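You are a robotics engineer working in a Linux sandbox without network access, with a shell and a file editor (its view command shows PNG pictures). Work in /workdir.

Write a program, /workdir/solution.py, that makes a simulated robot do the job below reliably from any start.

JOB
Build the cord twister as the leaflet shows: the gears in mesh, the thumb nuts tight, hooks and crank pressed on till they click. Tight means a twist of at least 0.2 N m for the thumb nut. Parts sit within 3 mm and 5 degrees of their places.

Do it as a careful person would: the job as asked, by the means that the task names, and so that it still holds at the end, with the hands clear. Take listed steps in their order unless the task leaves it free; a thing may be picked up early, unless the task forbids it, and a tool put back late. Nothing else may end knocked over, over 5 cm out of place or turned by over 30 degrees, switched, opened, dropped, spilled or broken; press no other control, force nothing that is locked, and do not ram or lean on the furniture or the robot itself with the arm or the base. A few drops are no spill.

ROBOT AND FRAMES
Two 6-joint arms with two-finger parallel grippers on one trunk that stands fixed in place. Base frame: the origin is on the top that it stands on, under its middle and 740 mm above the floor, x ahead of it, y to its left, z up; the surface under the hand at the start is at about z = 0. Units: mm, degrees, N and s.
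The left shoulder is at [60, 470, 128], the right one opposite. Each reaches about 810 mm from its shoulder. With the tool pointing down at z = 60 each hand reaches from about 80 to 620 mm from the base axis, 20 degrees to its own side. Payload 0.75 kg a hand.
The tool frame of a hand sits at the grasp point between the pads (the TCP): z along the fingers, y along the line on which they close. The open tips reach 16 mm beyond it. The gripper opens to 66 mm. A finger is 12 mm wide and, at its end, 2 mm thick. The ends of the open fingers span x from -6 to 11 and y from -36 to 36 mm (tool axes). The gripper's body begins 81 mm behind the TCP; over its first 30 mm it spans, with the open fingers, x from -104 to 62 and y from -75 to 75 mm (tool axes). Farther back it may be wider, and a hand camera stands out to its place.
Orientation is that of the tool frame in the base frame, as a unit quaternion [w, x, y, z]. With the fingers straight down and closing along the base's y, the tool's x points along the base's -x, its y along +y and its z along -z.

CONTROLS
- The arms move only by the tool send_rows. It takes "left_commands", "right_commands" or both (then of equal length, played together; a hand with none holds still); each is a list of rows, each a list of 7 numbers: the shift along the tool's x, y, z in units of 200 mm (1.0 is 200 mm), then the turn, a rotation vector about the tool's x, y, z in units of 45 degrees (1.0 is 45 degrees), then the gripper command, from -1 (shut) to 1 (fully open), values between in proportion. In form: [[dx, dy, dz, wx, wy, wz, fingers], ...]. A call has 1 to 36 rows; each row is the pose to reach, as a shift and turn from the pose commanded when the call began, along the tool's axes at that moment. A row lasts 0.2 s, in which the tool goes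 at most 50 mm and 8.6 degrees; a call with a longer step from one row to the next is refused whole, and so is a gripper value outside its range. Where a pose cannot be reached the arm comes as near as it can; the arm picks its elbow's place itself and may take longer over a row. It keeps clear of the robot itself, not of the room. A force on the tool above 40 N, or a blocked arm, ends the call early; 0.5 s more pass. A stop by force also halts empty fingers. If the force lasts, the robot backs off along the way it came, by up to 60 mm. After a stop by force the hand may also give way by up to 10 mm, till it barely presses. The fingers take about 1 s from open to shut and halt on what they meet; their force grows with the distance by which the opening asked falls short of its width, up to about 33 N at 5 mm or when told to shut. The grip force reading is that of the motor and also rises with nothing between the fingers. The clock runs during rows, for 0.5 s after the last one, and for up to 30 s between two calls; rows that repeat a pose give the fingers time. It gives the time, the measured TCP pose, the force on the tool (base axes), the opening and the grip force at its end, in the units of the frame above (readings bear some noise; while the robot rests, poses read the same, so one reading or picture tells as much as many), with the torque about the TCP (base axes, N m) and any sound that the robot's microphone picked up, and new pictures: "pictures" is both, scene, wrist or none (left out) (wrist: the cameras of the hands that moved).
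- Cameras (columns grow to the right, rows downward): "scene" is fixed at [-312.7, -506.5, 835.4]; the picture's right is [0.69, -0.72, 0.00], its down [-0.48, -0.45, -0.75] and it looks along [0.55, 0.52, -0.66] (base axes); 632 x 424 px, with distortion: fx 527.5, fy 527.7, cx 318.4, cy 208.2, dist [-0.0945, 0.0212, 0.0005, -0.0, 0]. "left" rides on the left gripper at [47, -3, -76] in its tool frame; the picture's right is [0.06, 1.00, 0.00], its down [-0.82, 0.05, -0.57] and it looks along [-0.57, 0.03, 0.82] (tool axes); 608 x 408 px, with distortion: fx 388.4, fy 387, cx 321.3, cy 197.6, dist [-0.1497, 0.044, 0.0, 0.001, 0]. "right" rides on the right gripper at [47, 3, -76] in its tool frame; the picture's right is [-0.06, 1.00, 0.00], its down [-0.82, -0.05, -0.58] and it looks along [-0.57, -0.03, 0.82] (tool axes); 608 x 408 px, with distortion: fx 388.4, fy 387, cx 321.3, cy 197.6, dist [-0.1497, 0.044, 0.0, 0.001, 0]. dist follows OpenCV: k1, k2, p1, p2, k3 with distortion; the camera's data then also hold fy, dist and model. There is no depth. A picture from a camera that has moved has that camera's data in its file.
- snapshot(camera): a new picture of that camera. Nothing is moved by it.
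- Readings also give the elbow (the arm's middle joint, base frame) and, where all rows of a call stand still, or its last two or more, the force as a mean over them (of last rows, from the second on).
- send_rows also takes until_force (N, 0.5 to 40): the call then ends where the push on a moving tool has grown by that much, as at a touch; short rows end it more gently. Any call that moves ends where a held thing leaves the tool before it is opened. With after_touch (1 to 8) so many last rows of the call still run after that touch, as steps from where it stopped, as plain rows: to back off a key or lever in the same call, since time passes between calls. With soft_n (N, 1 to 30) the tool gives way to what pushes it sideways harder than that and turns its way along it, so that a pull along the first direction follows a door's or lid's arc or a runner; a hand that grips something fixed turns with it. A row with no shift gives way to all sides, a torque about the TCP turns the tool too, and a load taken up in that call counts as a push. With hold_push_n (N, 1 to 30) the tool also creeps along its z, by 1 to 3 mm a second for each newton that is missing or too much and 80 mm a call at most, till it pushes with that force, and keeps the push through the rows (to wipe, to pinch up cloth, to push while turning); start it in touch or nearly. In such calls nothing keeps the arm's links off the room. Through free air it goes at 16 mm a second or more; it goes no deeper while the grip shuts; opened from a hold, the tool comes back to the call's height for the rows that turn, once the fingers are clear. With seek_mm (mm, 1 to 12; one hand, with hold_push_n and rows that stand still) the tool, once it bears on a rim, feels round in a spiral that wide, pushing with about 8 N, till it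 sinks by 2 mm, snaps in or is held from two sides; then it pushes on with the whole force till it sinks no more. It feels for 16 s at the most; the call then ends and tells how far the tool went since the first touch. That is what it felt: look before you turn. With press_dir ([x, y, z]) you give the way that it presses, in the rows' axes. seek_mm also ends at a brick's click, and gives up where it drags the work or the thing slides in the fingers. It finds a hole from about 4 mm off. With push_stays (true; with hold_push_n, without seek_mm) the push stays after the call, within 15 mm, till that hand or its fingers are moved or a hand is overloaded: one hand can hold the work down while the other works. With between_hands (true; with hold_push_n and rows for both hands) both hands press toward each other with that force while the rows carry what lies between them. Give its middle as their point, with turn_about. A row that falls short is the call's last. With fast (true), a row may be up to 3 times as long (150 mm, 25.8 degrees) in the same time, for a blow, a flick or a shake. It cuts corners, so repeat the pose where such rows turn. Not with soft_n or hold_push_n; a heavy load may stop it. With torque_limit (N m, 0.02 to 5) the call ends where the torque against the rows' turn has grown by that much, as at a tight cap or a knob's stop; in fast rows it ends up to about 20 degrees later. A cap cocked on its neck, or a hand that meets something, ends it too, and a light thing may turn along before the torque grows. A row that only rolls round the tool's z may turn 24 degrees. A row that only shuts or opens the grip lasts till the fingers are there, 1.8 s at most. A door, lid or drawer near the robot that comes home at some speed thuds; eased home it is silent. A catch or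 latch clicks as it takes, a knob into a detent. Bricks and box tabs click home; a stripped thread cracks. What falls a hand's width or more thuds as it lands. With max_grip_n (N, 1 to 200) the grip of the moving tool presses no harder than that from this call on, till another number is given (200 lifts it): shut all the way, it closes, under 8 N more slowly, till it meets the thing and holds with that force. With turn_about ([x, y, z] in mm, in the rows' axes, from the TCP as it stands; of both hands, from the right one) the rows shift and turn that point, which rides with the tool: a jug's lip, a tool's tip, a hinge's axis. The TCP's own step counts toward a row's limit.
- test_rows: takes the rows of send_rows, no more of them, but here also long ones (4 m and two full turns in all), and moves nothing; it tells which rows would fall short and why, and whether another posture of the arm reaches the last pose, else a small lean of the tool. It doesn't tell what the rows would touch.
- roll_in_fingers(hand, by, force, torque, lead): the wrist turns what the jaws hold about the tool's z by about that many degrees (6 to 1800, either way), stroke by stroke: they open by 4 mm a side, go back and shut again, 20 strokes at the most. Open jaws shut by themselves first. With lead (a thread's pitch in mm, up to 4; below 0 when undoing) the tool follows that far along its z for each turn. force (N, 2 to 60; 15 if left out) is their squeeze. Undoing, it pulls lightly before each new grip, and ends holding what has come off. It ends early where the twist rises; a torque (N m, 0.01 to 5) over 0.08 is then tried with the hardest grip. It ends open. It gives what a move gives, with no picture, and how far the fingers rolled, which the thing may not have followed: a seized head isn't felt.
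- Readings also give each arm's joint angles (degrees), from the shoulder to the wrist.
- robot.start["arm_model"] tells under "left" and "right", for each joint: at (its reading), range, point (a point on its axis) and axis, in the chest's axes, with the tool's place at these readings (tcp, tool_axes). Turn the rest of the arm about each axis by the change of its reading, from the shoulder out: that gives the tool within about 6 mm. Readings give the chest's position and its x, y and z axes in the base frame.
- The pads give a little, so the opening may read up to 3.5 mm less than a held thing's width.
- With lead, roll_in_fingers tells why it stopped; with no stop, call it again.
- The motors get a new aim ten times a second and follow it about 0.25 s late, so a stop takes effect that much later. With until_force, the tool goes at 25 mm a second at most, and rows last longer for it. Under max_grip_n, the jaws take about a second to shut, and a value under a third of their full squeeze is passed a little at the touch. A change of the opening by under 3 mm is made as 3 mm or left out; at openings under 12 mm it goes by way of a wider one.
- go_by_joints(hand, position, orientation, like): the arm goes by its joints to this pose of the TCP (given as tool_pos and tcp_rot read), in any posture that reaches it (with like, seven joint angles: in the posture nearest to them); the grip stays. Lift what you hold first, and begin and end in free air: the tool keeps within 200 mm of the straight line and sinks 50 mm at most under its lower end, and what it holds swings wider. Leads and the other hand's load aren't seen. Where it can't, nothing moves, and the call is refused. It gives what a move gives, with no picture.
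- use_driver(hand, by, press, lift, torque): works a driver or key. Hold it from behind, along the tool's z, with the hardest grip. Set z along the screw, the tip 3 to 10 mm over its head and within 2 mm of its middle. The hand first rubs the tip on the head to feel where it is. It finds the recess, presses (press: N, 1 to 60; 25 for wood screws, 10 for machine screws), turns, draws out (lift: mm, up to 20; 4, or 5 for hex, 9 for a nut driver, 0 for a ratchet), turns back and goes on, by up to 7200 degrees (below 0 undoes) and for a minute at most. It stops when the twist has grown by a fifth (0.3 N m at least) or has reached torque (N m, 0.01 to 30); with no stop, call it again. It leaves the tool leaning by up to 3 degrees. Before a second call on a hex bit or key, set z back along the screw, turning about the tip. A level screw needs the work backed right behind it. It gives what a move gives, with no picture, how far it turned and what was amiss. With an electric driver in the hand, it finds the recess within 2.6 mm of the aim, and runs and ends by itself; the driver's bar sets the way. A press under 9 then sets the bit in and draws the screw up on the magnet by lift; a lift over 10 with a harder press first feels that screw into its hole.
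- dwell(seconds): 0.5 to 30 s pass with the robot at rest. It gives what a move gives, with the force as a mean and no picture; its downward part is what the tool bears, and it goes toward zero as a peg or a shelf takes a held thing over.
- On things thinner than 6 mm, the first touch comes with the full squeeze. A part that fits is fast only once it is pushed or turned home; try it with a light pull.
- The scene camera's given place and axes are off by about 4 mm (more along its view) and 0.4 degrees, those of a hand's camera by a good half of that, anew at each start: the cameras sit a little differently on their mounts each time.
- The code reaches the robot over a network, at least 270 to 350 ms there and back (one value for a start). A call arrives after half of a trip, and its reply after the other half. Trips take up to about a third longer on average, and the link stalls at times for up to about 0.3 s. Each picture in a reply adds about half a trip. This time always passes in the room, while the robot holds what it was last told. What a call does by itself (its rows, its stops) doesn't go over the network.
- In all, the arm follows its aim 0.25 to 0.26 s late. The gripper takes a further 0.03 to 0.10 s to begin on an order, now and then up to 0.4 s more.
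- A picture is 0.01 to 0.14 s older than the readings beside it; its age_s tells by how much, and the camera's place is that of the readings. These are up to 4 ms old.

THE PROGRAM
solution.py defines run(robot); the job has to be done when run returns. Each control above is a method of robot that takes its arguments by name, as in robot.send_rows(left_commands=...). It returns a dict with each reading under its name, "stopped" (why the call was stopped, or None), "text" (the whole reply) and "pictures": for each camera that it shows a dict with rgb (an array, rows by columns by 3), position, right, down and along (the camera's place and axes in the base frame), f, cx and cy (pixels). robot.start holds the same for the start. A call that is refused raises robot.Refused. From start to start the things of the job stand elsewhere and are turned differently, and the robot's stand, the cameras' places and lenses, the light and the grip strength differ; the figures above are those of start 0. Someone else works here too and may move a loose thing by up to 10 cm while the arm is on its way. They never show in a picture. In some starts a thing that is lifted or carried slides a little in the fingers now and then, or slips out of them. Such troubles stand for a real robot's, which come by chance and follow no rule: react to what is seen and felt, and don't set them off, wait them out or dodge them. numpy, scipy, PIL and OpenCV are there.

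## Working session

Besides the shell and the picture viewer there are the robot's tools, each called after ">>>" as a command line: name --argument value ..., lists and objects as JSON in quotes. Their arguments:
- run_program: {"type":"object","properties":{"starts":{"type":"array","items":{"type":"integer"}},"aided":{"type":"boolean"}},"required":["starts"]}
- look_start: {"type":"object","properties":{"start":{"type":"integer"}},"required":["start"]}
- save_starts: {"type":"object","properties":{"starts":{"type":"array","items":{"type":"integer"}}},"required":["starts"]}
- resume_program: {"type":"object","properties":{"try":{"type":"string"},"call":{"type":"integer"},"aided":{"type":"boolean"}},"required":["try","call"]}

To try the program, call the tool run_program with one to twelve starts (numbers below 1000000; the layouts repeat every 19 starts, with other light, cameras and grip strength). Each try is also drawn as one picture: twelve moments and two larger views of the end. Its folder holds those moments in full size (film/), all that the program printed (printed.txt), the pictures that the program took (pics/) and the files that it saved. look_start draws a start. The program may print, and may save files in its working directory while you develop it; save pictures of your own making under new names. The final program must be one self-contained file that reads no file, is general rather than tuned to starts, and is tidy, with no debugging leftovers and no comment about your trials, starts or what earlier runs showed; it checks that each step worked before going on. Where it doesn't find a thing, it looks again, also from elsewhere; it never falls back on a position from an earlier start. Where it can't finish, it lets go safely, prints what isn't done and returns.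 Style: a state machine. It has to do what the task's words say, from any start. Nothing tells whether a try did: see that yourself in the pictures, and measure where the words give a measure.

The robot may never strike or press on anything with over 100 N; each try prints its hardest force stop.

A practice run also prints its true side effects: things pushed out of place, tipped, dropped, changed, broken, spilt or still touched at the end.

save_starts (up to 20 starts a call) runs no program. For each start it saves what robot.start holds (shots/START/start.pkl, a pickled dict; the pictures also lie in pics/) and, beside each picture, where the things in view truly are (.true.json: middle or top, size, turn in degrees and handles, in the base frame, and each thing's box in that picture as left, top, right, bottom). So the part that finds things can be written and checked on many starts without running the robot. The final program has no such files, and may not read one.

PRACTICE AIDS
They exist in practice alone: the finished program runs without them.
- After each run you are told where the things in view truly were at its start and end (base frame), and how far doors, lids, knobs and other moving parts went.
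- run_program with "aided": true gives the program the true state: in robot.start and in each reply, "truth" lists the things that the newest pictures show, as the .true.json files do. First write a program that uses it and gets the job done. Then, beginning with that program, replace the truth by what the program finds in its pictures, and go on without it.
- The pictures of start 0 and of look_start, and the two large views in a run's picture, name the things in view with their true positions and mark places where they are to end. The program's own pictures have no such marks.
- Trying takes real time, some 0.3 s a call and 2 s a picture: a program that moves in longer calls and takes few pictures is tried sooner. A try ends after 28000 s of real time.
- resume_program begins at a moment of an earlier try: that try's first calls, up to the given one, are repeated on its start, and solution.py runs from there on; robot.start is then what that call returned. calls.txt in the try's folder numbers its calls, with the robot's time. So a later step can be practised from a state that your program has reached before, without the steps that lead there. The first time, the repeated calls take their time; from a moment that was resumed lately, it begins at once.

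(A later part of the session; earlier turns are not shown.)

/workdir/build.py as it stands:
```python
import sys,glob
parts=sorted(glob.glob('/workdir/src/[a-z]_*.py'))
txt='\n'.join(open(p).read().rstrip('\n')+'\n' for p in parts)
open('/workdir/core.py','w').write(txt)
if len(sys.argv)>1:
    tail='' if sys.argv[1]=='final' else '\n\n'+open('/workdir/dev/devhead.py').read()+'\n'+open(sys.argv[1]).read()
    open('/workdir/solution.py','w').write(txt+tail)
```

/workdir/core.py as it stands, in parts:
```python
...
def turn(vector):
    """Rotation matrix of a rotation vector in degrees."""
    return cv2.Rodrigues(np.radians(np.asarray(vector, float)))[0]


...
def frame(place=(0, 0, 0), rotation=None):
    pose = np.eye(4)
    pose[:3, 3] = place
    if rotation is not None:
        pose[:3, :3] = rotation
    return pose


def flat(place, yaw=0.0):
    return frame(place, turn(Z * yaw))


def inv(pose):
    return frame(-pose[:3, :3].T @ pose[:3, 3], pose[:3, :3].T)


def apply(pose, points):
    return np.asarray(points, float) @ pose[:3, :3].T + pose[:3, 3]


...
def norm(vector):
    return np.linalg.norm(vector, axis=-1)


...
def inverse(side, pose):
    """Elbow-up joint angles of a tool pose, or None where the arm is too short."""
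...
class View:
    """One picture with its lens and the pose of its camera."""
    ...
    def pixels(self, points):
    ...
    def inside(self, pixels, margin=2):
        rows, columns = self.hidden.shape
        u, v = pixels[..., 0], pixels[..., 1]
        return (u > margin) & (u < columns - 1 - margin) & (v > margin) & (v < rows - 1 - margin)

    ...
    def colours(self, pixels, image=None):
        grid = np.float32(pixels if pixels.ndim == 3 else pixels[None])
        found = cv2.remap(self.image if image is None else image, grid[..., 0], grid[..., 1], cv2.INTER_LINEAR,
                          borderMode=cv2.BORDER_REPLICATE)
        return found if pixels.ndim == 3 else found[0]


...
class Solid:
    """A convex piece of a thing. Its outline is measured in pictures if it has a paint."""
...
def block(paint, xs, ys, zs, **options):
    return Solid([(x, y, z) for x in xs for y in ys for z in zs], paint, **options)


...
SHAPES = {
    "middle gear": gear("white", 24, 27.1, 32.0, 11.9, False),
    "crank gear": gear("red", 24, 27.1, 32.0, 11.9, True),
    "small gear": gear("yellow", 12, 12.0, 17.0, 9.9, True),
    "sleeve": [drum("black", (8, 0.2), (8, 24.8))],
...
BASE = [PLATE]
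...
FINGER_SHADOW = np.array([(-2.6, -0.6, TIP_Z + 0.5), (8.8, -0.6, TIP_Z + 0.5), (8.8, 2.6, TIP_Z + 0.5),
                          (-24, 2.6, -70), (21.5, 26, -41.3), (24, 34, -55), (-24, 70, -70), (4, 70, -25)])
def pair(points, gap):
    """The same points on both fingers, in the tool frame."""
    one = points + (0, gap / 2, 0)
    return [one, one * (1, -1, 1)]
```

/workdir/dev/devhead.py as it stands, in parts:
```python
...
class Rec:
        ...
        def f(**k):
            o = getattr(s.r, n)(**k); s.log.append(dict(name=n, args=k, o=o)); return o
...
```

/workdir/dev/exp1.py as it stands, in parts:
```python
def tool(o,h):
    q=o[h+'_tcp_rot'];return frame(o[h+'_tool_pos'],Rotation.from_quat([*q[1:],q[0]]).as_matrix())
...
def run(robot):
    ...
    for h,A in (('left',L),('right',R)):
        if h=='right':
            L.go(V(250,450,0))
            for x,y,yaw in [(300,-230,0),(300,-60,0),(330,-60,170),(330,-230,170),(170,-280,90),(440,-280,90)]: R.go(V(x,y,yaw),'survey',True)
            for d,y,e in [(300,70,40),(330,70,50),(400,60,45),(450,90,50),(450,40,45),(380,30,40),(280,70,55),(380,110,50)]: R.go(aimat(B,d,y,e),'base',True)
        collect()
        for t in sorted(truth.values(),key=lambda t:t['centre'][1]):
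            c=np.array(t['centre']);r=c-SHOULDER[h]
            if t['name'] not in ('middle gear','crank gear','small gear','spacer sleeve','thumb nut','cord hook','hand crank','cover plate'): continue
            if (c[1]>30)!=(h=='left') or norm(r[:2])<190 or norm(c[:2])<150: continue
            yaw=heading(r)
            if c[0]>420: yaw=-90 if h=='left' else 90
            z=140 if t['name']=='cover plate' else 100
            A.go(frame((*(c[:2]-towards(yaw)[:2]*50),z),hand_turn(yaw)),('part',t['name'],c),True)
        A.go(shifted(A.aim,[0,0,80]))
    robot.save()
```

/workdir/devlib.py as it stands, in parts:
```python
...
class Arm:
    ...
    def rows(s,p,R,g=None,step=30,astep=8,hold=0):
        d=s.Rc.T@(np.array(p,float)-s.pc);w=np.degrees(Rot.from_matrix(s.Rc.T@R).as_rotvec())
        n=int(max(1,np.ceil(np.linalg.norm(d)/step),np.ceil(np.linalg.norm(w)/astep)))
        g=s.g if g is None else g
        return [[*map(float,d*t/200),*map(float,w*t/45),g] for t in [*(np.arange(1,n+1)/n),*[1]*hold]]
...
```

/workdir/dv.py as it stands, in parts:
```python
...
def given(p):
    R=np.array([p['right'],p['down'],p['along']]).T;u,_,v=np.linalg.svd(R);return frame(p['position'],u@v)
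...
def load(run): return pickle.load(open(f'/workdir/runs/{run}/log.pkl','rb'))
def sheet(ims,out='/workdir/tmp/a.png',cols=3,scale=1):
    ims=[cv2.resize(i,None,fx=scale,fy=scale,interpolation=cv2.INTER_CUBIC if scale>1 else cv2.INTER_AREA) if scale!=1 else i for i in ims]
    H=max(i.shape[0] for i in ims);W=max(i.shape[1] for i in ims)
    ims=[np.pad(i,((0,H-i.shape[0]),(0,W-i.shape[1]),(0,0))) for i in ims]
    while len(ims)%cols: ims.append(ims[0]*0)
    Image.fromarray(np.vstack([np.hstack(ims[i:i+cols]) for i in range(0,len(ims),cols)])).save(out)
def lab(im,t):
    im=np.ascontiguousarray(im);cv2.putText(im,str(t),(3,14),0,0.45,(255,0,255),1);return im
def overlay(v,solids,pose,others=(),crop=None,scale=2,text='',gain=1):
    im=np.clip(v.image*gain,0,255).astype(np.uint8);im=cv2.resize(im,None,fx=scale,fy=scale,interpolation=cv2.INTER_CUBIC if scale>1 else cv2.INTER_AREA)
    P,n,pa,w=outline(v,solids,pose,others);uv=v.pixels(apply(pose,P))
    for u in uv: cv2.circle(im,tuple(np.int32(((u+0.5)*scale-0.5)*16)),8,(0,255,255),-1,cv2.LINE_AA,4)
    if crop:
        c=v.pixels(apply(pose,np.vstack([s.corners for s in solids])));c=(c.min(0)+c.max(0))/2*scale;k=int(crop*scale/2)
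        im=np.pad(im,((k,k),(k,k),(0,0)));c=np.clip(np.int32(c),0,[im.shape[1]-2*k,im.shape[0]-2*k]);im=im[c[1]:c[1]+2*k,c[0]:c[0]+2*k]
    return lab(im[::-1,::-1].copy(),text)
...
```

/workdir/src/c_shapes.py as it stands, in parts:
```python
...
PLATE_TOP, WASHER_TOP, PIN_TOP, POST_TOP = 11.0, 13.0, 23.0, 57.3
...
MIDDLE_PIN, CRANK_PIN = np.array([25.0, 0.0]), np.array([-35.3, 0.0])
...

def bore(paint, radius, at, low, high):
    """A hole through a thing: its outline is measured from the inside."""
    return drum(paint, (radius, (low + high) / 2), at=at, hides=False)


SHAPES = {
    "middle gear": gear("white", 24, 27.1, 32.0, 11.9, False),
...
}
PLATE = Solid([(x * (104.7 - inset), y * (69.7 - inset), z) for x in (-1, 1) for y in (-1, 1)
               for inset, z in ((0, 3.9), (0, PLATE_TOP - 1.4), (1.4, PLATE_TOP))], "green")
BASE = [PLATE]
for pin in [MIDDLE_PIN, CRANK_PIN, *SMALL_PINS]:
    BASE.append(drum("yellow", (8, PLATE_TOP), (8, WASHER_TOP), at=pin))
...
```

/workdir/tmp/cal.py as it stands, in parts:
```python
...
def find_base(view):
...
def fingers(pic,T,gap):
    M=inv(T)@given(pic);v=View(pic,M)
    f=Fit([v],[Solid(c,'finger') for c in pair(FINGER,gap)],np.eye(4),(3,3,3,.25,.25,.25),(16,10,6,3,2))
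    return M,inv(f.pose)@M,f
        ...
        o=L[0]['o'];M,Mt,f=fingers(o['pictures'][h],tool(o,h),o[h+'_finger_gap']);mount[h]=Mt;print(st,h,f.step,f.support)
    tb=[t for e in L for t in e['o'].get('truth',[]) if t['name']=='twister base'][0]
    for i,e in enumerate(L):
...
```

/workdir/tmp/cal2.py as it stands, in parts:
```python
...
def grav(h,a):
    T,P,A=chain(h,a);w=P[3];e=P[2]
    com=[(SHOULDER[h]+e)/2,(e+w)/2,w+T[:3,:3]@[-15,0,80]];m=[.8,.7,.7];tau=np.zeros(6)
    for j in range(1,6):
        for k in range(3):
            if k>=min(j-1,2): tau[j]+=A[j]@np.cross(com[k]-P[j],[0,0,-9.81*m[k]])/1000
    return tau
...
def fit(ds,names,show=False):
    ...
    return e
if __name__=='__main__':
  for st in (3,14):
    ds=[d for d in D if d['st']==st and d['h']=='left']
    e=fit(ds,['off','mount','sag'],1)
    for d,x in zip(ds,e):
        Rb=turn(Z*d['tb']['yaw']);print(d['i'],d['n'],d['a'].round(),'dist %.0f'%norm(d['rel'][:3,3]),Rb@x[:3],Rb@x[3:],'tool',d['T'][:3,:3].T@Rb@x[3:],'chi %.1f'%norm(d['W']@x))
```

```bash
cd /workdir && cat > tmp/x.py <<'E'
import sys; sys.path.insert(0,'/workdir');sys.path.insert(0,'/workdir/tmp')
from cal import *
ims=[]
for st,i in ((14,26),(3,10),(3,24),(14,25)):
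    L=load(f'006_start{st}');h='left';o=L[0]['o'];M,Mt,f=fingers(o['pictures'][h],tool(o,h),o[h+'_finger_gap'])
    o=L[i]['o'];T=tool(o,h);v=View(o['pictures'][h],T@Mt,[apply(T,c) for c in pair(FINGER_SHADOW,66)]);f=find_base(v)
    print(o['pictures'][h].get('age_s'),f.support)
    ims.append(overlay(v,BASE,f.pose,crop=400 if i==26 else 260,scale=2.3 if i==26 else 3.5,gain=1.3))
sheet(ims,cols=2)
E
python3 tmp/x.py
```

```text
0.036 0.8884408602150539
0.103 0.9279538904899137
0.107 0.9480122324159022
0.047 0.9199808337326306
```

View /workdir/tmp/a.png

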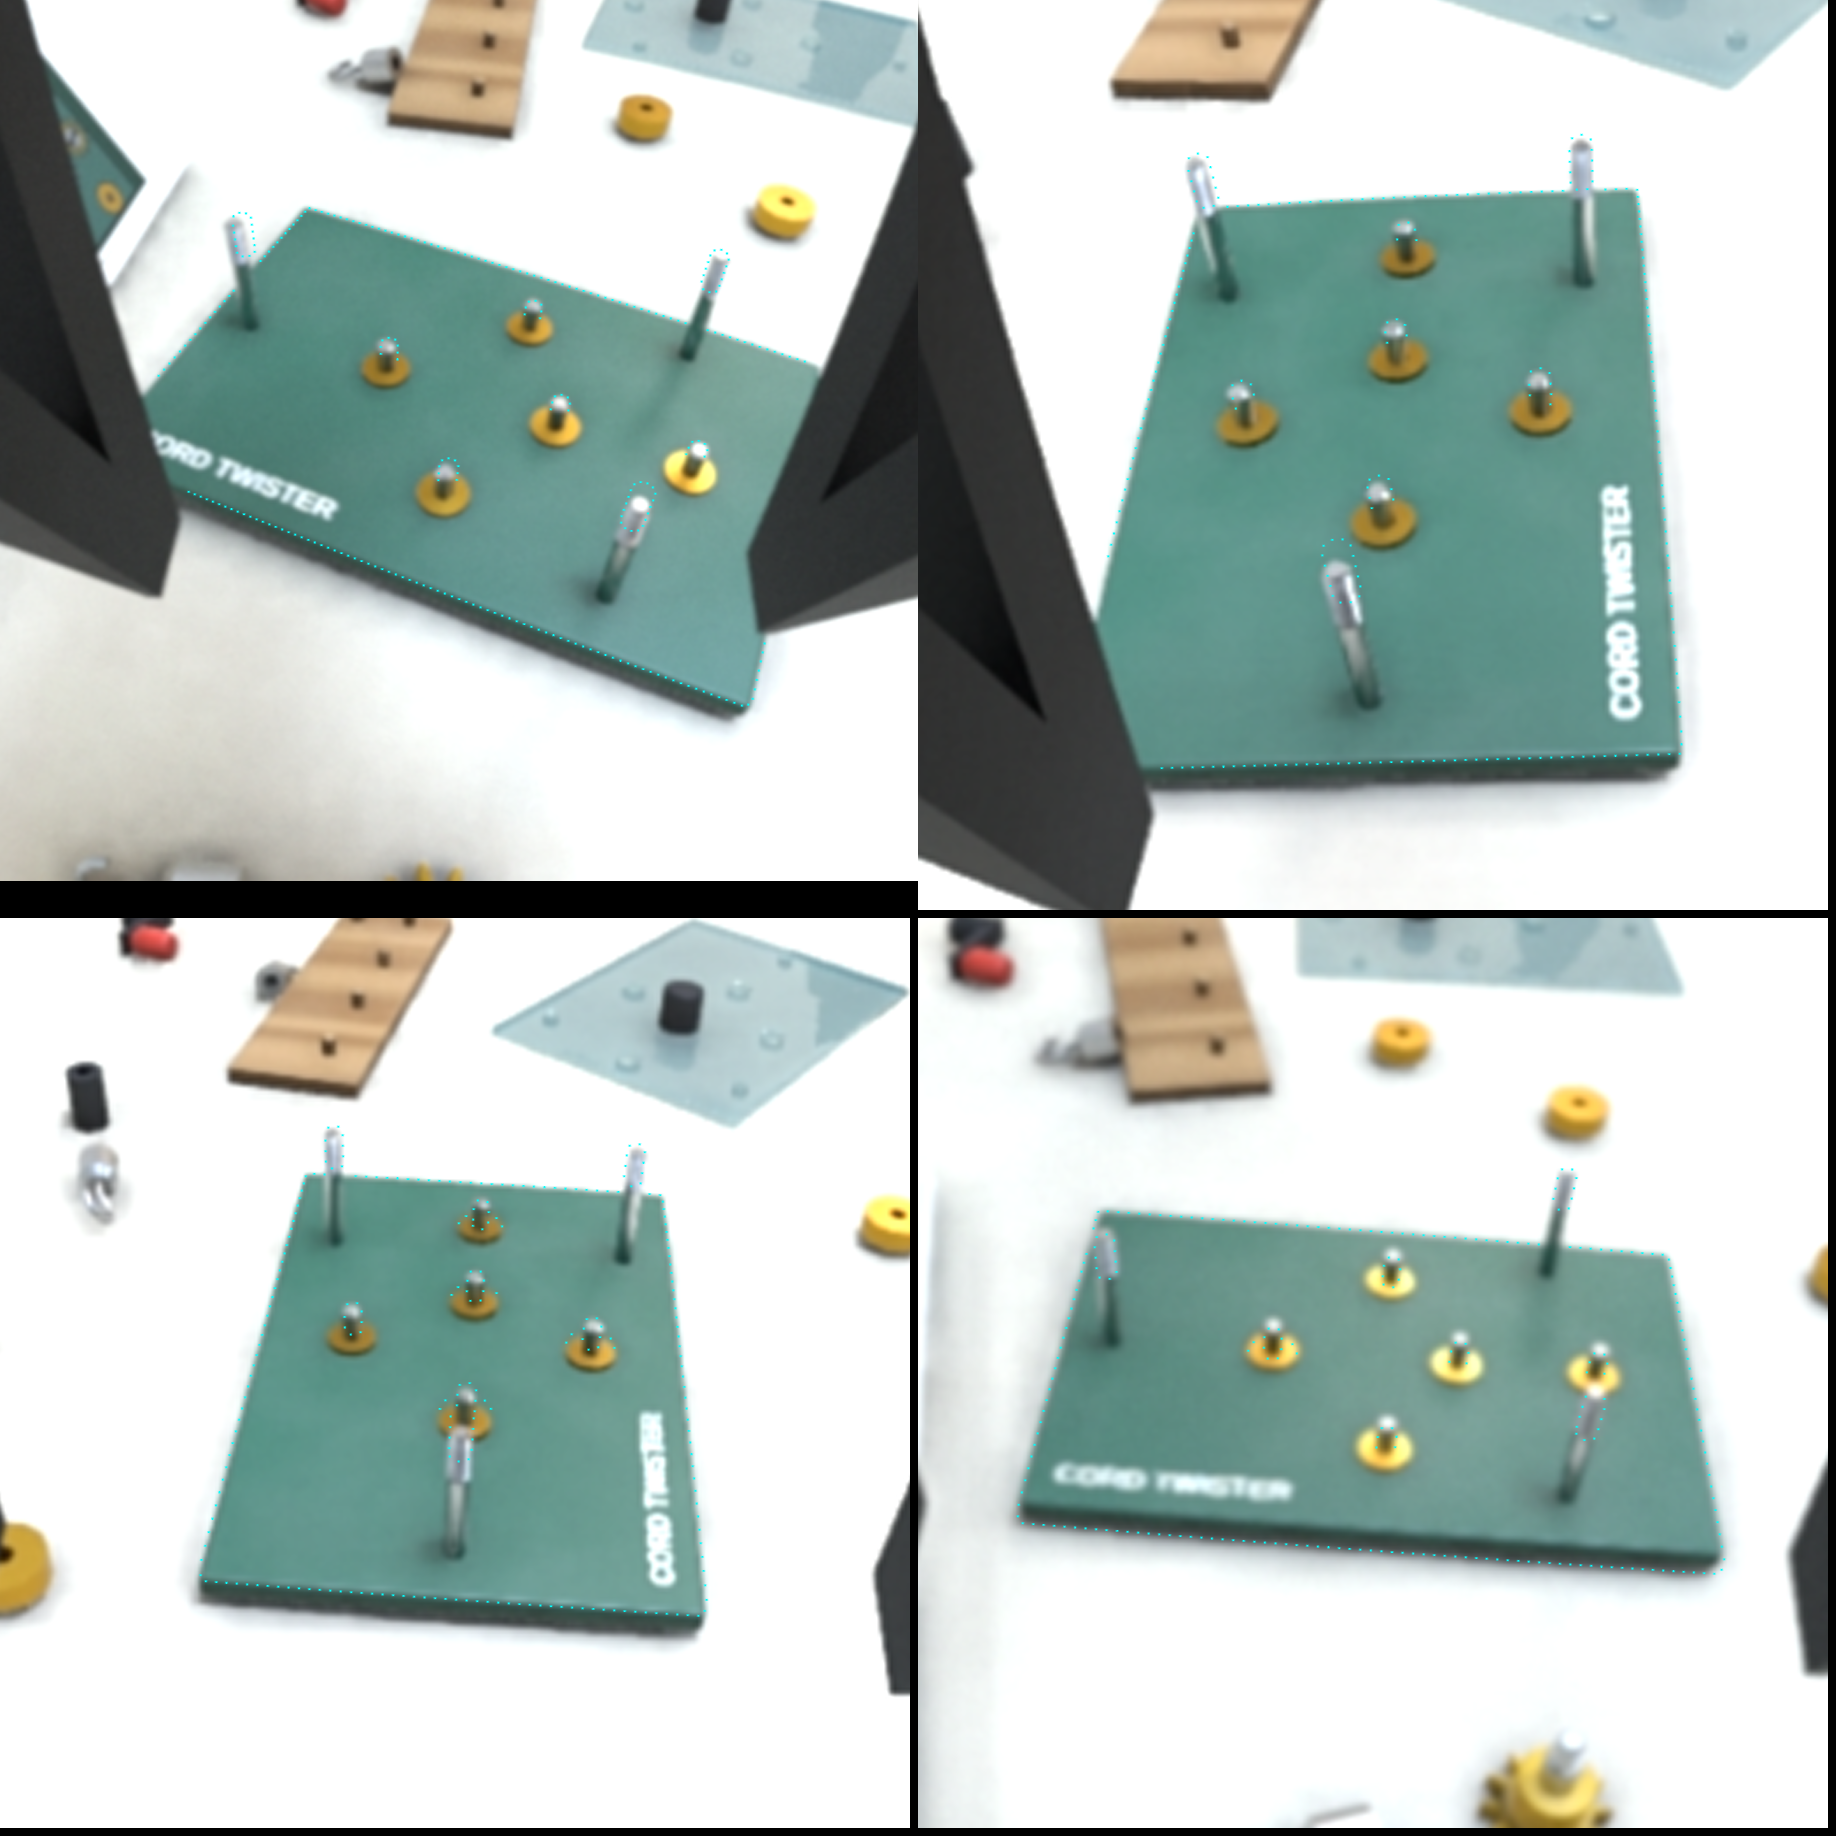

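```bash
cd /workdir && python3 - <<'E'
s=open('src/c_shapes.py').read()
old=s[s.index("PLATE = Solid("):s.index("for pin in [MIDDLE_PIN")]
new='''PLATE = Solid([(x * (104.7 - inset), y * (69.7 - inset), z) for x in (-1, 1) for y in (-1, 1)
               for inset, z in ((0, PLATE_TOP - 1.4), (1.4, PLATE_TOP))], "green")
BASE = [PLATE, block("green", (-104.7, 104.7), (-69.7, 69.7), (0, PLATE_TOP - 1.4), weight=0)]
'''
s=s.replace(old,new)
old=s[s.index("def bore("):s.index("SHAPES = {")]
s=s.replace(old,'')
open('src/c_shapes.py','w').write(s)
s=open('tmp/cal2.py').read()
s=s[:s.index("if __name__")]+'''if __name__=='__main__':
  for st in (3,9,10,14,18):
    ds=[d for d in D if d['st']==st and d['h']=='left']
    e=fit(ds,['off','mount','sag'],1)
    if st in (3,14):
      for d,x in zip(ds,e):
        Rb=turn(Z*d['tb']['yaw']);print(d['i'],d['n'],d['a'].round(),'dist %.0f'%norm(d['rel'][:3,3]),Rb@x[:3],'tool',d['T'][:3,:3].T@Rb@x[3:],'chi %.1f'%norm(d['W']@x))
'''
open('tmp/cal2.py','w').write(s)
E
python3 build.py; python3 tmp/cal.py > tmp/cal.txt; python3 tmp/cal2.py
```

```text
3 left off+mount+sag chi 1.14 rms [0.37 0.27 0.29 0.13 0.08 0.08]
       off [-1.14 -0.14 -0.54  1.69 -0.81 -1.43]
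       mount [-0.29 -0.09  0.22 -0.07  0.03 -0.03]
       sag [0.05 0.14 0.35 0.21 0.24]
5 74 [-60.  28.  58.   0.  95. -60.] dist 211 [ 0.71 -0.51 -1.62] tool [-0.64  0.04 -0.27] chi 3.4
6 178 [-57.  29.  58.   0.  95. 113.] dist 206 [ 0.01  0.04 -0.21] tool [ 0.19 -0.23  0.03] chi 1.4
7 275 [-45.   6.  91.   0.  84. 124.] dist 198 [ 0.01  0.19 -0.01] tool [ 0.    0.06 -0.06] chi 1.4
9 41 [ 4.  1. 97.  0. 83. 95.] dist 449 [ -7.08 -17.44  -8.91] tool [ 0.22 -1.16 -1.17] chi 3.0
10 197 [-40. -33. 127.   0.  86.  49.] dist 291 [-0.14  0.81  0.5 ] tool [-0.02  0.05 -0.01] chi 1.6
11 104 [-36.  11.  84.   0.  86.  55.] dist 236 [ 0.73  0.43 -0.06] tool [0.18 0.09 0.09] chi 3.7
17 257 [-61.  -4. 110.  -2.  80. -21.] dist 175 [0.03 0.07 0.53] tool [-0.06  0.04 -0.12] chi 2.7
18 174 [-59.  -1. 116.   0.  65.  -9.] dist 117 [ 0.21  0.09 -0.04] tool [ 0.03  0.05 -0.  ] chi 1.5
19 143 [-53.  15.  85. -17. 100. -42.] dist 172 [-0.07  0.19  0.07] tool [-0.07 -0.1  -0.17] chi 2.0
20 261 [ -67.   12.   90.   -5.   78. -106.] dist 170 [-0.21  0.14  0.21] tool [0.05 0.03 0.09] chi 1.9
21 270 [ -58.   10.   93.   -8.   66. -145.] dist 160 [ 0.36 -0.19 -0.06] tool [-0.04  0.13 -0.09] chi 3.2
22 163 [-85.  -2. 108.  10.  75. -89.] dist 213 [ 0.22  0.19 -0.05] tool [0.04 0.18 0.02] chi 1.5
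23 143 [-70. -42. 126.   4.  87. -20.] dist 314 [-0.25  0.72  0.51] tool [0.11 0.05 0.01] chi 1.4
24 158 [ -1. -34. 120. -14.  93.  83.] dist 365 [-0.61 -0.48  0.16] tool [-0.    0.04  0.04] chi 3.5
25 134 [-10.  -7.  94. -10.  97.  98.] dist 357 [1.71 4.52 3.76] tool [0.25 0.08 0.1 ] chi 5.0
26 242 [-39. -14. 117.  -4.  75.  52.] dist 216 [-0.29  0.22  0.34] tool [ 0.07 -0.01  0.04] chi 2.3
27 262 [-63.  13.  88.  20.  95.  55.] dist 175 [-0.13 -0.12 -0.09] tool [ 0.1  -0.01  0.06] chi 1.3
28 225 [-52.  12.  89.   9.  76. 116.] dist 170 [-0.37 -0.56 -0.42] tool [-0.12 -0.27  0.17] chi 4.9
9 left off+mount+sag chi 1.28 rms [1.29 0.49 0.95 0.17 0.1  0.07]
       off [-1.02 -0.53  0.07  1.4  -0.94 -1.94]
       mount [-0.5   0.06  1.34  0.04  0.2  -0.04]
       sag [0.06 0.01 0.49 0.21 0.04]
10 left off+mount+sag chi 1.70 rms [0.36 0.17 0.19 0.19 0.4  0.1 ]
       off [-1.86 -0.95  0.97  2.48 -3.21 -2.34]
       mount [ 0.07  0.    0.28 -0.19 -0.02 -0.05]
       sag [ 0.09  0.01  0.25 -0.14 -0.25]
14 left off+mount+sag chi 0.96 rms [0.2  0.38 0.28 0.13 0.09 0.09]
       off [ 0.29  0.2  -0.36 -0.35  0.72 -2.66]
       mount [ 0.19 -0.06  0.14 -0.04 -0.09 -0.06]
       sag [-0.01  0.04 -0.32  0.14  0.07]
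4 201 [-48.   1.  97.   0.  83. -48.] dist 209 [0.41 0.49 0.15] tool [-0.23  0.1   0.09] chi 4.2
5 209 [-61.  28.  58.  -0.  95. -60.] dist 209 [ 0.18  0.01 -0.15] tool [0.03 0.03 0.04] chi 1.2
7 168 [-46.   6.  92.   0.  84. 125.] dist 197 [-0.14  0.06  0.57] tool [0.21 0.05 0.15] chi 2.6
9 157 [ 4.  1. 97.  0. 83. 95.] dist 416 [ 0.18 -0.15 -0.02] tool [-0.14  0.16 -0.13] chi 1.4
10 101 [-40. -33. 127.   0.  86.  50.] dist 335 [ 0.29 -0.44 -0.22] tool [-0.06 -0.1  -0.08] chi 0.7
11 211 [-35.  12.  83.   0.  87.  55.] dist 214 [ 0.06 -0.09 -0.49] tool [ 0.17  0.09 -0.13] chi 3.1
17 355 [-50.   6.  98.  -1.  83. -10.] dist 178 [-0.27  0.23  0.17] tool [-0.12  0.13  0.05] chi 2.4
18 224 [-49.  10. 103.   0.  68.   1.] dist 120 [ 0.05 -0.16 -0.18] tool [0.1  0.   0.04] chi 1.5
19 269 [-45.  28.  64. -14. 110. -37.] dist 177 [ 0.26  0.02 -0.01] tool [ 0.01  0.02 -0.06] chi 1.8
20 259 [-57.  21.  77.  -5.  83. -96.] dist 165 [-0.15 -0.35  0.43] tool [-0.13 -0.03 -0.23] chi 4.0
21 190 [ -50.   21.   77.  -10.   73. -137.] dist 157 [-0.29 -0.   -0.26] tool [-0.06 -0.21 -0.06] chi 2.5
22 301 [-71.   2. 103.  10.  73. -74.] dist 213 [ 0.04 -0.29 -0.13] tool [ 0.19  0.12 -0.02] chi 2.6
23 161 [-47. -30. 119.  -1.  82.   4.] dist 318 [-0.31 -0.45 -0.2 ] tool [ 0.13 -0.05 -0.02] chi 2.6
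24 158 [ -3. -16. 107. -14.  89.  83.] dist 364 [0.22 0.85 0.19] tool [ 0.01 -0.03 -0.06] chi 1.9
25 159 [ -9.  10.  72. -10. 101.  99.] dist 365 [-0.43 -0.74  0.12] tool [-0.03  0.12  0.06] chi 2.6
26 219 [-31.   1. 102.  -4.  76.  60.] dist 216 [ 0.07 -0.1  -0.06] tool [-0.05 -0.14 -0.06] chi 1.1
27 243 [-54.  23.  72.  23.  96.  66.] dist 175 [-0.18  0.12  0.15] tool [ 0.    0.06 -0.05] chi 1.5
28 266 [-45.  24.  70.   8.  82. 124.] dist 171 [0.44 0.08 0.55] tool [-0.07  0.12  0.01] chi 2.5
33 95 [-20.  10. 103.   0.  68.  69.] dist 238 [ 0.09 -0.59 -0.4 ] tool [-0.16  0.06 -0.17] chi 1.2
35 91 [-16.   9. 104.   0.  68.  75.] dist 265 [-0.03 -0.04 -0.4 ] tool [-0.13  0.22 -0.16] chi 2.1
18 left off+mount+sag chi 1.30 rms [0.45 0.34 0.29 0.18 0.12 0.06]
       off [-0.26 -1.13  1.02 -0.94 -2.36  2.74]
       mount [ 0.02 -0.31  0.2  -0.22 -0.03  0.06]
       sag [ 0.09 -0.04  0.78  0.02 -0.04]
```

```bash
cd /workdir && cat > tmp/lag.py <<'E'
import sys; sys.path.insert(0,'/workdir');sys.path.insert(0,'/workdir/tmp')
from dv import *
from cal2 import grav
for st in (3,9,10,14,18):
  L=load(f'006_start{st}')
  for h in ('left','right'):
    prev=inverse(h,tool(L[0]['o'],h));R=[]
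    for e in L[1:]:
        if e['h']!=h: continue
        a=inverse(h,tool(e['o'],h));c=inverse(h,e['aim']);rows=np.array(e['args'][h+'_commands'])
        # direction at the end of the move
        T0=e['aim']@inv(frame(rows[-1,:3]*200,turn(rows[-1,3:6]*45)))
        if len(rows)>2 and e.get('tag'):
            b=inverse(h,T0@frame(rows[-3,:3]*200,turn(rows[-3,3:6]*45)));R.append((c-a,c-b,grav(h,a),a-prev))
        prev=a
    R=np.array(R);out=[]
    for j in range(6):
        m=(abs(R[:,3,j])>2)&(np.sign(R[:,3,j])==np.sign(R[:,1,j]));s=np.sign(R[m,1,j]);g=R[m,2,j]
        A=np.c_[np.ones(m.sum()),s]
        if j in (1,2): A=np.c_[A,g-(5 if j==1 else 2.5),s*(g-(5 if j==1 else 2.5))]
        if m.sum()<6: out.append('-');continue
        x=np.linalg.lstsq(A,R[m,0,j],rcond=None)[0];out.append('%s %.2f'%(x,(A@x-R[m,0,j]).std()))
    print(st,h[0],' | '.join(out))
print(R[:,2].round(1)[:8])
E
python3 tmp/lag.py; python3 -c "
from dv import *
o=load('006_start3')[0]['o'];print(o.keys());print(o['arm_model']['left'])"
```

```text
3 l [0.02 0.37] 0.20 | [-0.96  0.63 -0.19  0.12] 0.20 | [ 0.34 -0.01 -0.97  0.88] 0.21 | [-0.03  0.21] 0.17 | [-0.4   0.12] 0.16 | [0.16 0.35] 0.26
3 r [-0.15  0.27] 0.20 | [-0.64  0.41  0.    0.15] 0.18 | [-0.17  0.34 -0.99  0.31] 0.49 | [0.06 0.1 ] 0.12 | [-0.28  0.2 ] 0.30 | [0.31 0.29] 0.21
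9 l [0.05 0.31] 0.17 | [-0.91  0.63 -0.19  0.09] 0.17 | [-0.53  0.23 -0.01  0.67] 0.20 | [-0.05  0.19] 0.18 | [-0.29  0.09] 0.17 | [0.12 0.4 ] 0.15
9 r [0.17 0.26] 0.14 | [-1.12  0.65 -0.31 -0.02] 0.42 | [ 3.2  -1.66 -4.66  3.18] 0.60 | [0.03 0.15] 0.17 | [-0.65 -0.01] 0.44 | [0.09 0.32] 0.16
10 l [-0.09  0.42] 0.17 | [-0.82  0.56 -0.18  0.09] 0.21 | [-0.28  0.62  0.55 -0.5 ] 0.19 | [-0.06  0.2 ] 0.17 | [-0.63  0.15] 0.11 | [-0.27  0.37] 0.16
10 r [0.13 0.25] 0.19 | [-0.5   0.52 -0.24 -0.06] 0.19 | [ 1.12 -0.37 -1.63  1.21] 0.44 | [-0.11  0.16] 0.08 | [-0.95  0.11] 0.31 | [0.49 0.36] 0.20
14 l [-0.03  0.34] 0.16 | [-0.73  0.48 -0.11  0.1 ] 0.22 | [ 0.12  0.51 -0.54 -0.14] 0.34 | [-0.08  0.23] 0.21 | [-0.55  0.09] 0.23 | [-0.27  0.42] 0.21
14 r [0.11 0.3 ] 0.26 | [-0.57  0.53 -0.25  0.04] 0.27 | [ 1.5  -0.68 -1.69  1.61] 0.38 | [-0.01  0.12] 0.15 | [-1.19  0.1 ] 0.23 | [0.51 0.44] 0.25
18 l [0.02 0.27] 0.14 | [-0.95  0.64 -0.19  0.08] 0.13 | [-0.59  0.63 -0.05 -0.21] 0.17 | [0.05 0.2 ] 0.15 | [0.04 0.12] 0.14 | [0.11 0.3 ] 0.17
18 r [0.16 0.2 ] 0.31 | [-0.88  0.56 -0.29  0.04] 0.54 | [ 4.17 -1.55 -5.08  3.11] 0.68 | - | [-1.6   0.02] 0.62 | [0.75 0.41] 0.33
[[ 0.   3.9  3.1  0.1  0.1 -0. ]
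 [ 0.   6.2  3.1  0.1  0.  -0. ]
 [ 0.   6.4  3.  -0.1 -0.1  0. ]
 [ 0.   4.2  3.  -0.1 -0.1  0. ]
 [ 0.   1.8  3.2 -0.1  0.1  0. ]
 [ 0.   5.4  3.1 -0.1  0.   0. ]
 [ 0.   7.   3.3 -0.   0.2 -0. ]
 [ 0.   6.8  3.2  0.   0.2 -0. ]]
dict_keys(['stopped', 'text', 'time', 'left_tool_pos', 'left_tcp_rot', 'left_ft_force', 'left_torque', 'left_finger_gap', 'left_grip_force', 'left_joint angles', 'left_elbow', 'right_tool_pos', 'right_tcp_rot', 'right_ft_force', 'right_torque', 'right_finger_gap', 'right_grip_force', 'right_joint angles', 'right_elbow', 'chest position', 'chest axes', 'truth', 'pictures', 'arm_model'])
{'at': [11.0, -3.84, 0.0, 90.56, -0.11, 94.43, 11.04], 'range': [[-175.0, 175.0], [-104.0, 70.0], [0.0, 0.0], [2.0, 178.0], [-175.0, 175.0], [-105.0, 126.0], [-175.0, 175.0]], 'point': [[60.0, 470.0, -48.0], [60.0, 470.0, 0.0], [60.0, 470.0, 0.0], [98.6, 462.5, 303.3], [294.6, 424.4, 314.8], [392.6, 405.4, 320.5], [390.6, 406.0, 215.8]], 'axis': [[0.0, 0.0, -1.0], [0.1907, 0.9816, 0.0], [0.0, 0.0, 0.0], [0.1907, 0.9816, 0.0], [-0.98, 0.1904, -0.0572], [0.1906, 0.9817, 0.002], [0.0193, -0.0057, 0.9998]], 'slides': [False, False, False, False, False, False, False], 'tcp': [388.8, 406.5, 120.8], 'tool_axes': [[-0.9998, -0.0017, 0.0185], [-0.0016, 1.0, 0.0058], [-0.0185, 0.0057, -0.9998]]}
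```

```bash
cd /workdir && cat > tmp/lay.py <<'E'
import sys; sys.path.insert(0,'/workdir')
from dv import *
import os
allT={}
for s in range(19):
    T={}
    for f in glob.glob(f'shots/{s}/pics/*.true.json'):
        j=json.load(open(f));j=j if isinstance(j,list) else j.get('things',j)
        for t in j:
            c=t.get('centre') or t.get('middle') or t.get('top');T[(t['name'],tuple(c))]=t
    for r in glob.glob(f'runs/00[3-6]_start{s}/log.pkl'):
        for e in pickle.load(open(r,'rb'))[:16+0]+pickle.load(open(r,'rb'))[16:]:
            for t in e['o'].get('truth',[]):
                if not any(k[0]==t['name'] and norm(np.array(k[1])-t['centre'])<5 for k in T): T[(t['name'],tuple(t['centre']))]=t
    allT[s]=list(T.values())
pickle.dump(allT,open('tmp/layouts.pkl','wb'))
ims=[]
for s,T in allT.items():
    im=np.full((330,560,3),235,np.uint8);P=lambda p:(int((700-p[1])/2),int((620-p[0])/2))
    cv2.circle(im,P((0,0)),21,(60,60,60),-1);cv2.circle(im,P((60,470)),40,(60,60,60),1);cv2.circle(im,P((60,470)),295,(160,160,160),1);cv2.circle(im,P((60,-470)),295,(160,160,160),1)
    for t in T:
        n=t['name'];c=np.array(t['centre']);col={'twister base':(0,120,60),'cover plate':(90,150,255),'peg board':(170,120,60),'cord hook':(120,0,200),'hand crank':(255,0,0),'thumb nut':(170,130,0),'small gear':(230,200,0),'spacer sleeve':(0,0,0),'crank gear':(255,0,0),'middle gear':(150,150,150)}.get(n,(0,200,200))
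        if n in('twister base','cover plate','peg board'):
            q=apply(flat(c,t['yaw']),np.array([[1,1,0],[1,-1,0],[-1,-1,0],[-1,1,0]])*np.array(t['size'])/2);cv2.polylines(im,[np.array([P(x) for x in q])],True,col,1)
        else: cv2.circle(im,P(c),int(min(t['size'][:2])/4+1),col,-1 if n!='hand crank' else 2)
        if n in('cord hook','hand crank') and (c[2]>9.5 or abs(t['tilt']-90)>3): cv2.putText(im,'%d/%d'%(c[2],t['tilt']),(P(c)[0]+5,P(c)[1]),0,.35,(200,0,0))
    ims.append(lab(im,s))
sheet(ims,cols=4,scale=.85)
print([t for t in allT[3] if t['name'] in('peg board','cord hook','hand crank')])
print({t['name'] for T in allT.values() for t in T})
E
python3 tmp/lay.py
```

```text
[{'name': 'cord hook', 'centre': [410.0, -144.0, 6.0], 'size': [19.0, 16.0, 42.0], 'yaw': 2.0, 'tilt': 103, 'foot_top_z': [-7.0, 20.0]}, {'name': 'cord hook', 'centre': [428.0, 66.0, 8.0], 'size': [19.0, 16.0, 42.0], 'yaw': -159.0, 'tilt': 90, 'foot_top_z': [-5.0, 20.0]}, {'name': 'cord hook', 'centre': [452.0, 149.0, 8.0], 'size': [19.0, 16.0, 42.0], 'yaw': 34.0, 'tilt': 88, 'foot_top_z': [-4.0, 20.0], 'box': [-7, 55, 31, 93]}, {'name': 'hand crank', 'centre': [490.0, -182.0, 9.0], 'size': [46.0, 18.0, 46.0], 'yaw': -104.0, 'tilt': 90, 'foot_top_z': [-1.0, 18.0]}]
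{'hand crank', 'cover plate', 'display roll', 'thumb nut', 'teal plug', 'crank gear', 'peg board', 'small gear', 'spacer sleeve', 'teal bracelet', 'cord hook', 'middle gear', 'twister base'}
```

View /workdir/tmp/a.png

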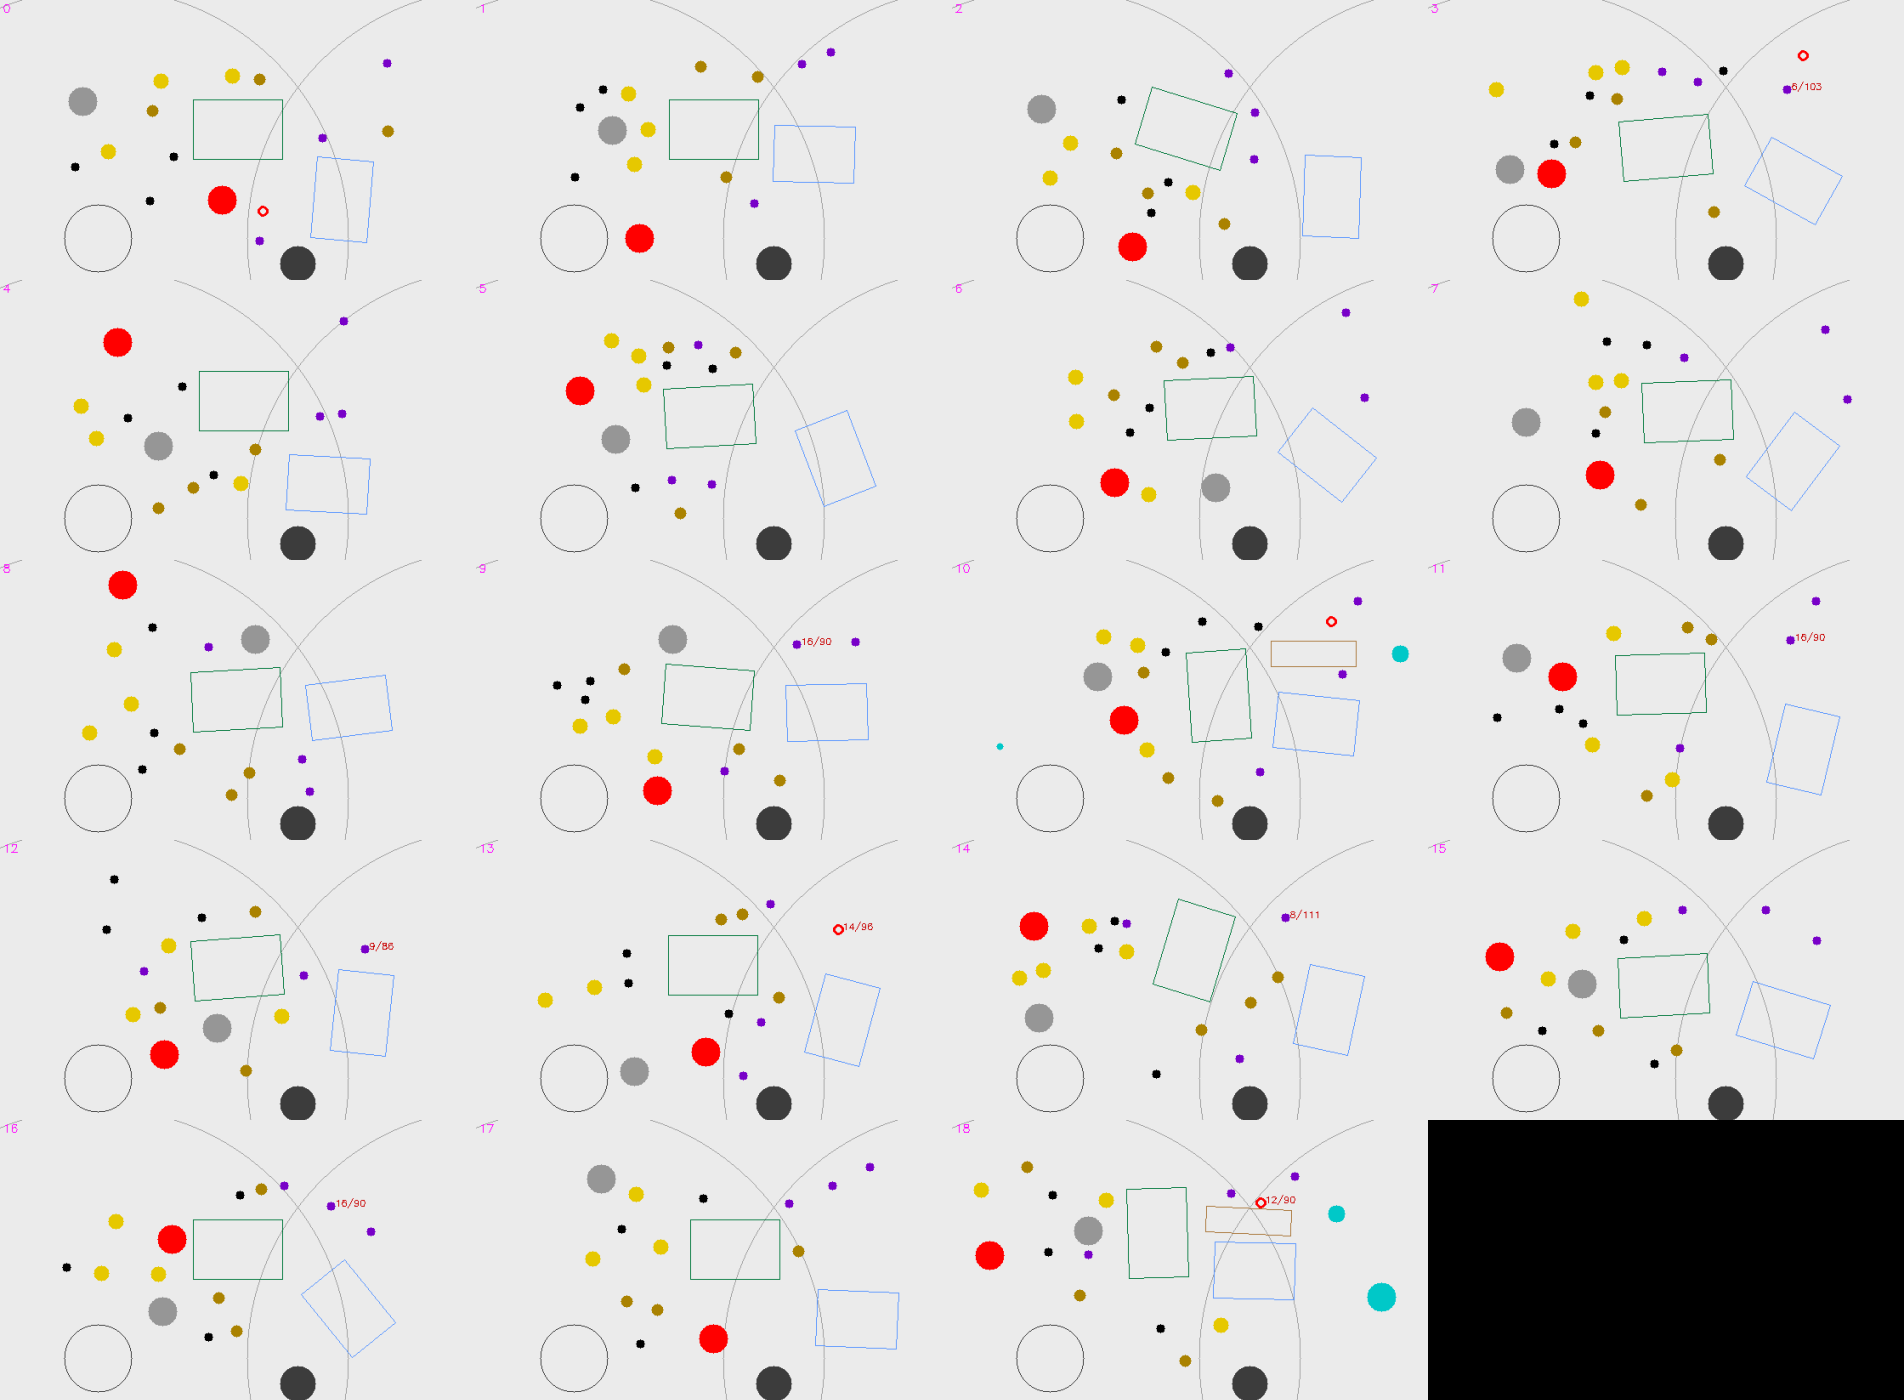

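```bash
cd /workdir && cat > tmp/x.py <<'E'
import sys; sys.path.insert(0,'/workdir')
from dv import *
# rectify every scene picture onto a plane leaning back from x=520
ims=[]
for s in range(19):
    o=pickle.load(open(f'shots/{s}/start.pkl','rb'));p=o['pictures']['scene'];v=View(p,given(p))
    u,w=np.meshgrid(np.arange(650,-500,-2.),np.arange(380,-200,-2.))
    P=np.stack([520+np.where(w>0,w*np.sin(np.radians(20)),w),u,np.maximum(w,0)*np.cos(np.radians(20))],-1)
    px=v.pixels(P);im=v.colours(px)*v.inside(px)[...,None];ims.append(lab(np.uint8(im),s))
sheet(ims,cols=4,scale=.82)
print([t for T in pickle.load(open('tmp/layouts.pkl','rb')).values() for t in T if t['name'] in('peg board','display roll')])
E
python3 tmp/x.py
```

```text
[{'name': 'display roll', 'centre': [400.0, -355.0, 49.0], 'size': [36.0, 36.0, 97.0], 'yaw': -90.0, 'tilt': 0, 'foot_top_z': [0.0, 97.0]}, {'name': 'peg board', 'centre': [400.0, -150.0, 13.0], 'size': [200.0, 60.0, 25.0], 'yaw': -90.0, 'tilt': 0, 'foot_top_z': [0.0, 25.0]}, {'name': 'display roll', 'centre': [400.0, -205.0, 49.0], 'size': [36.0, 36.0, 97.0], 'yaw': -90.0, 'tilt': 0, 'foot_top_z': [0.0, 97.0]}, {'name': 'peg board', 'centre': [382.0, 2.0, 13.0], 'size': [200.0, 60.0, 25.0], 'yaw': -93.0, 'tilt': 0, 'foot_top_z': [0.0, 25.0]}]
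```

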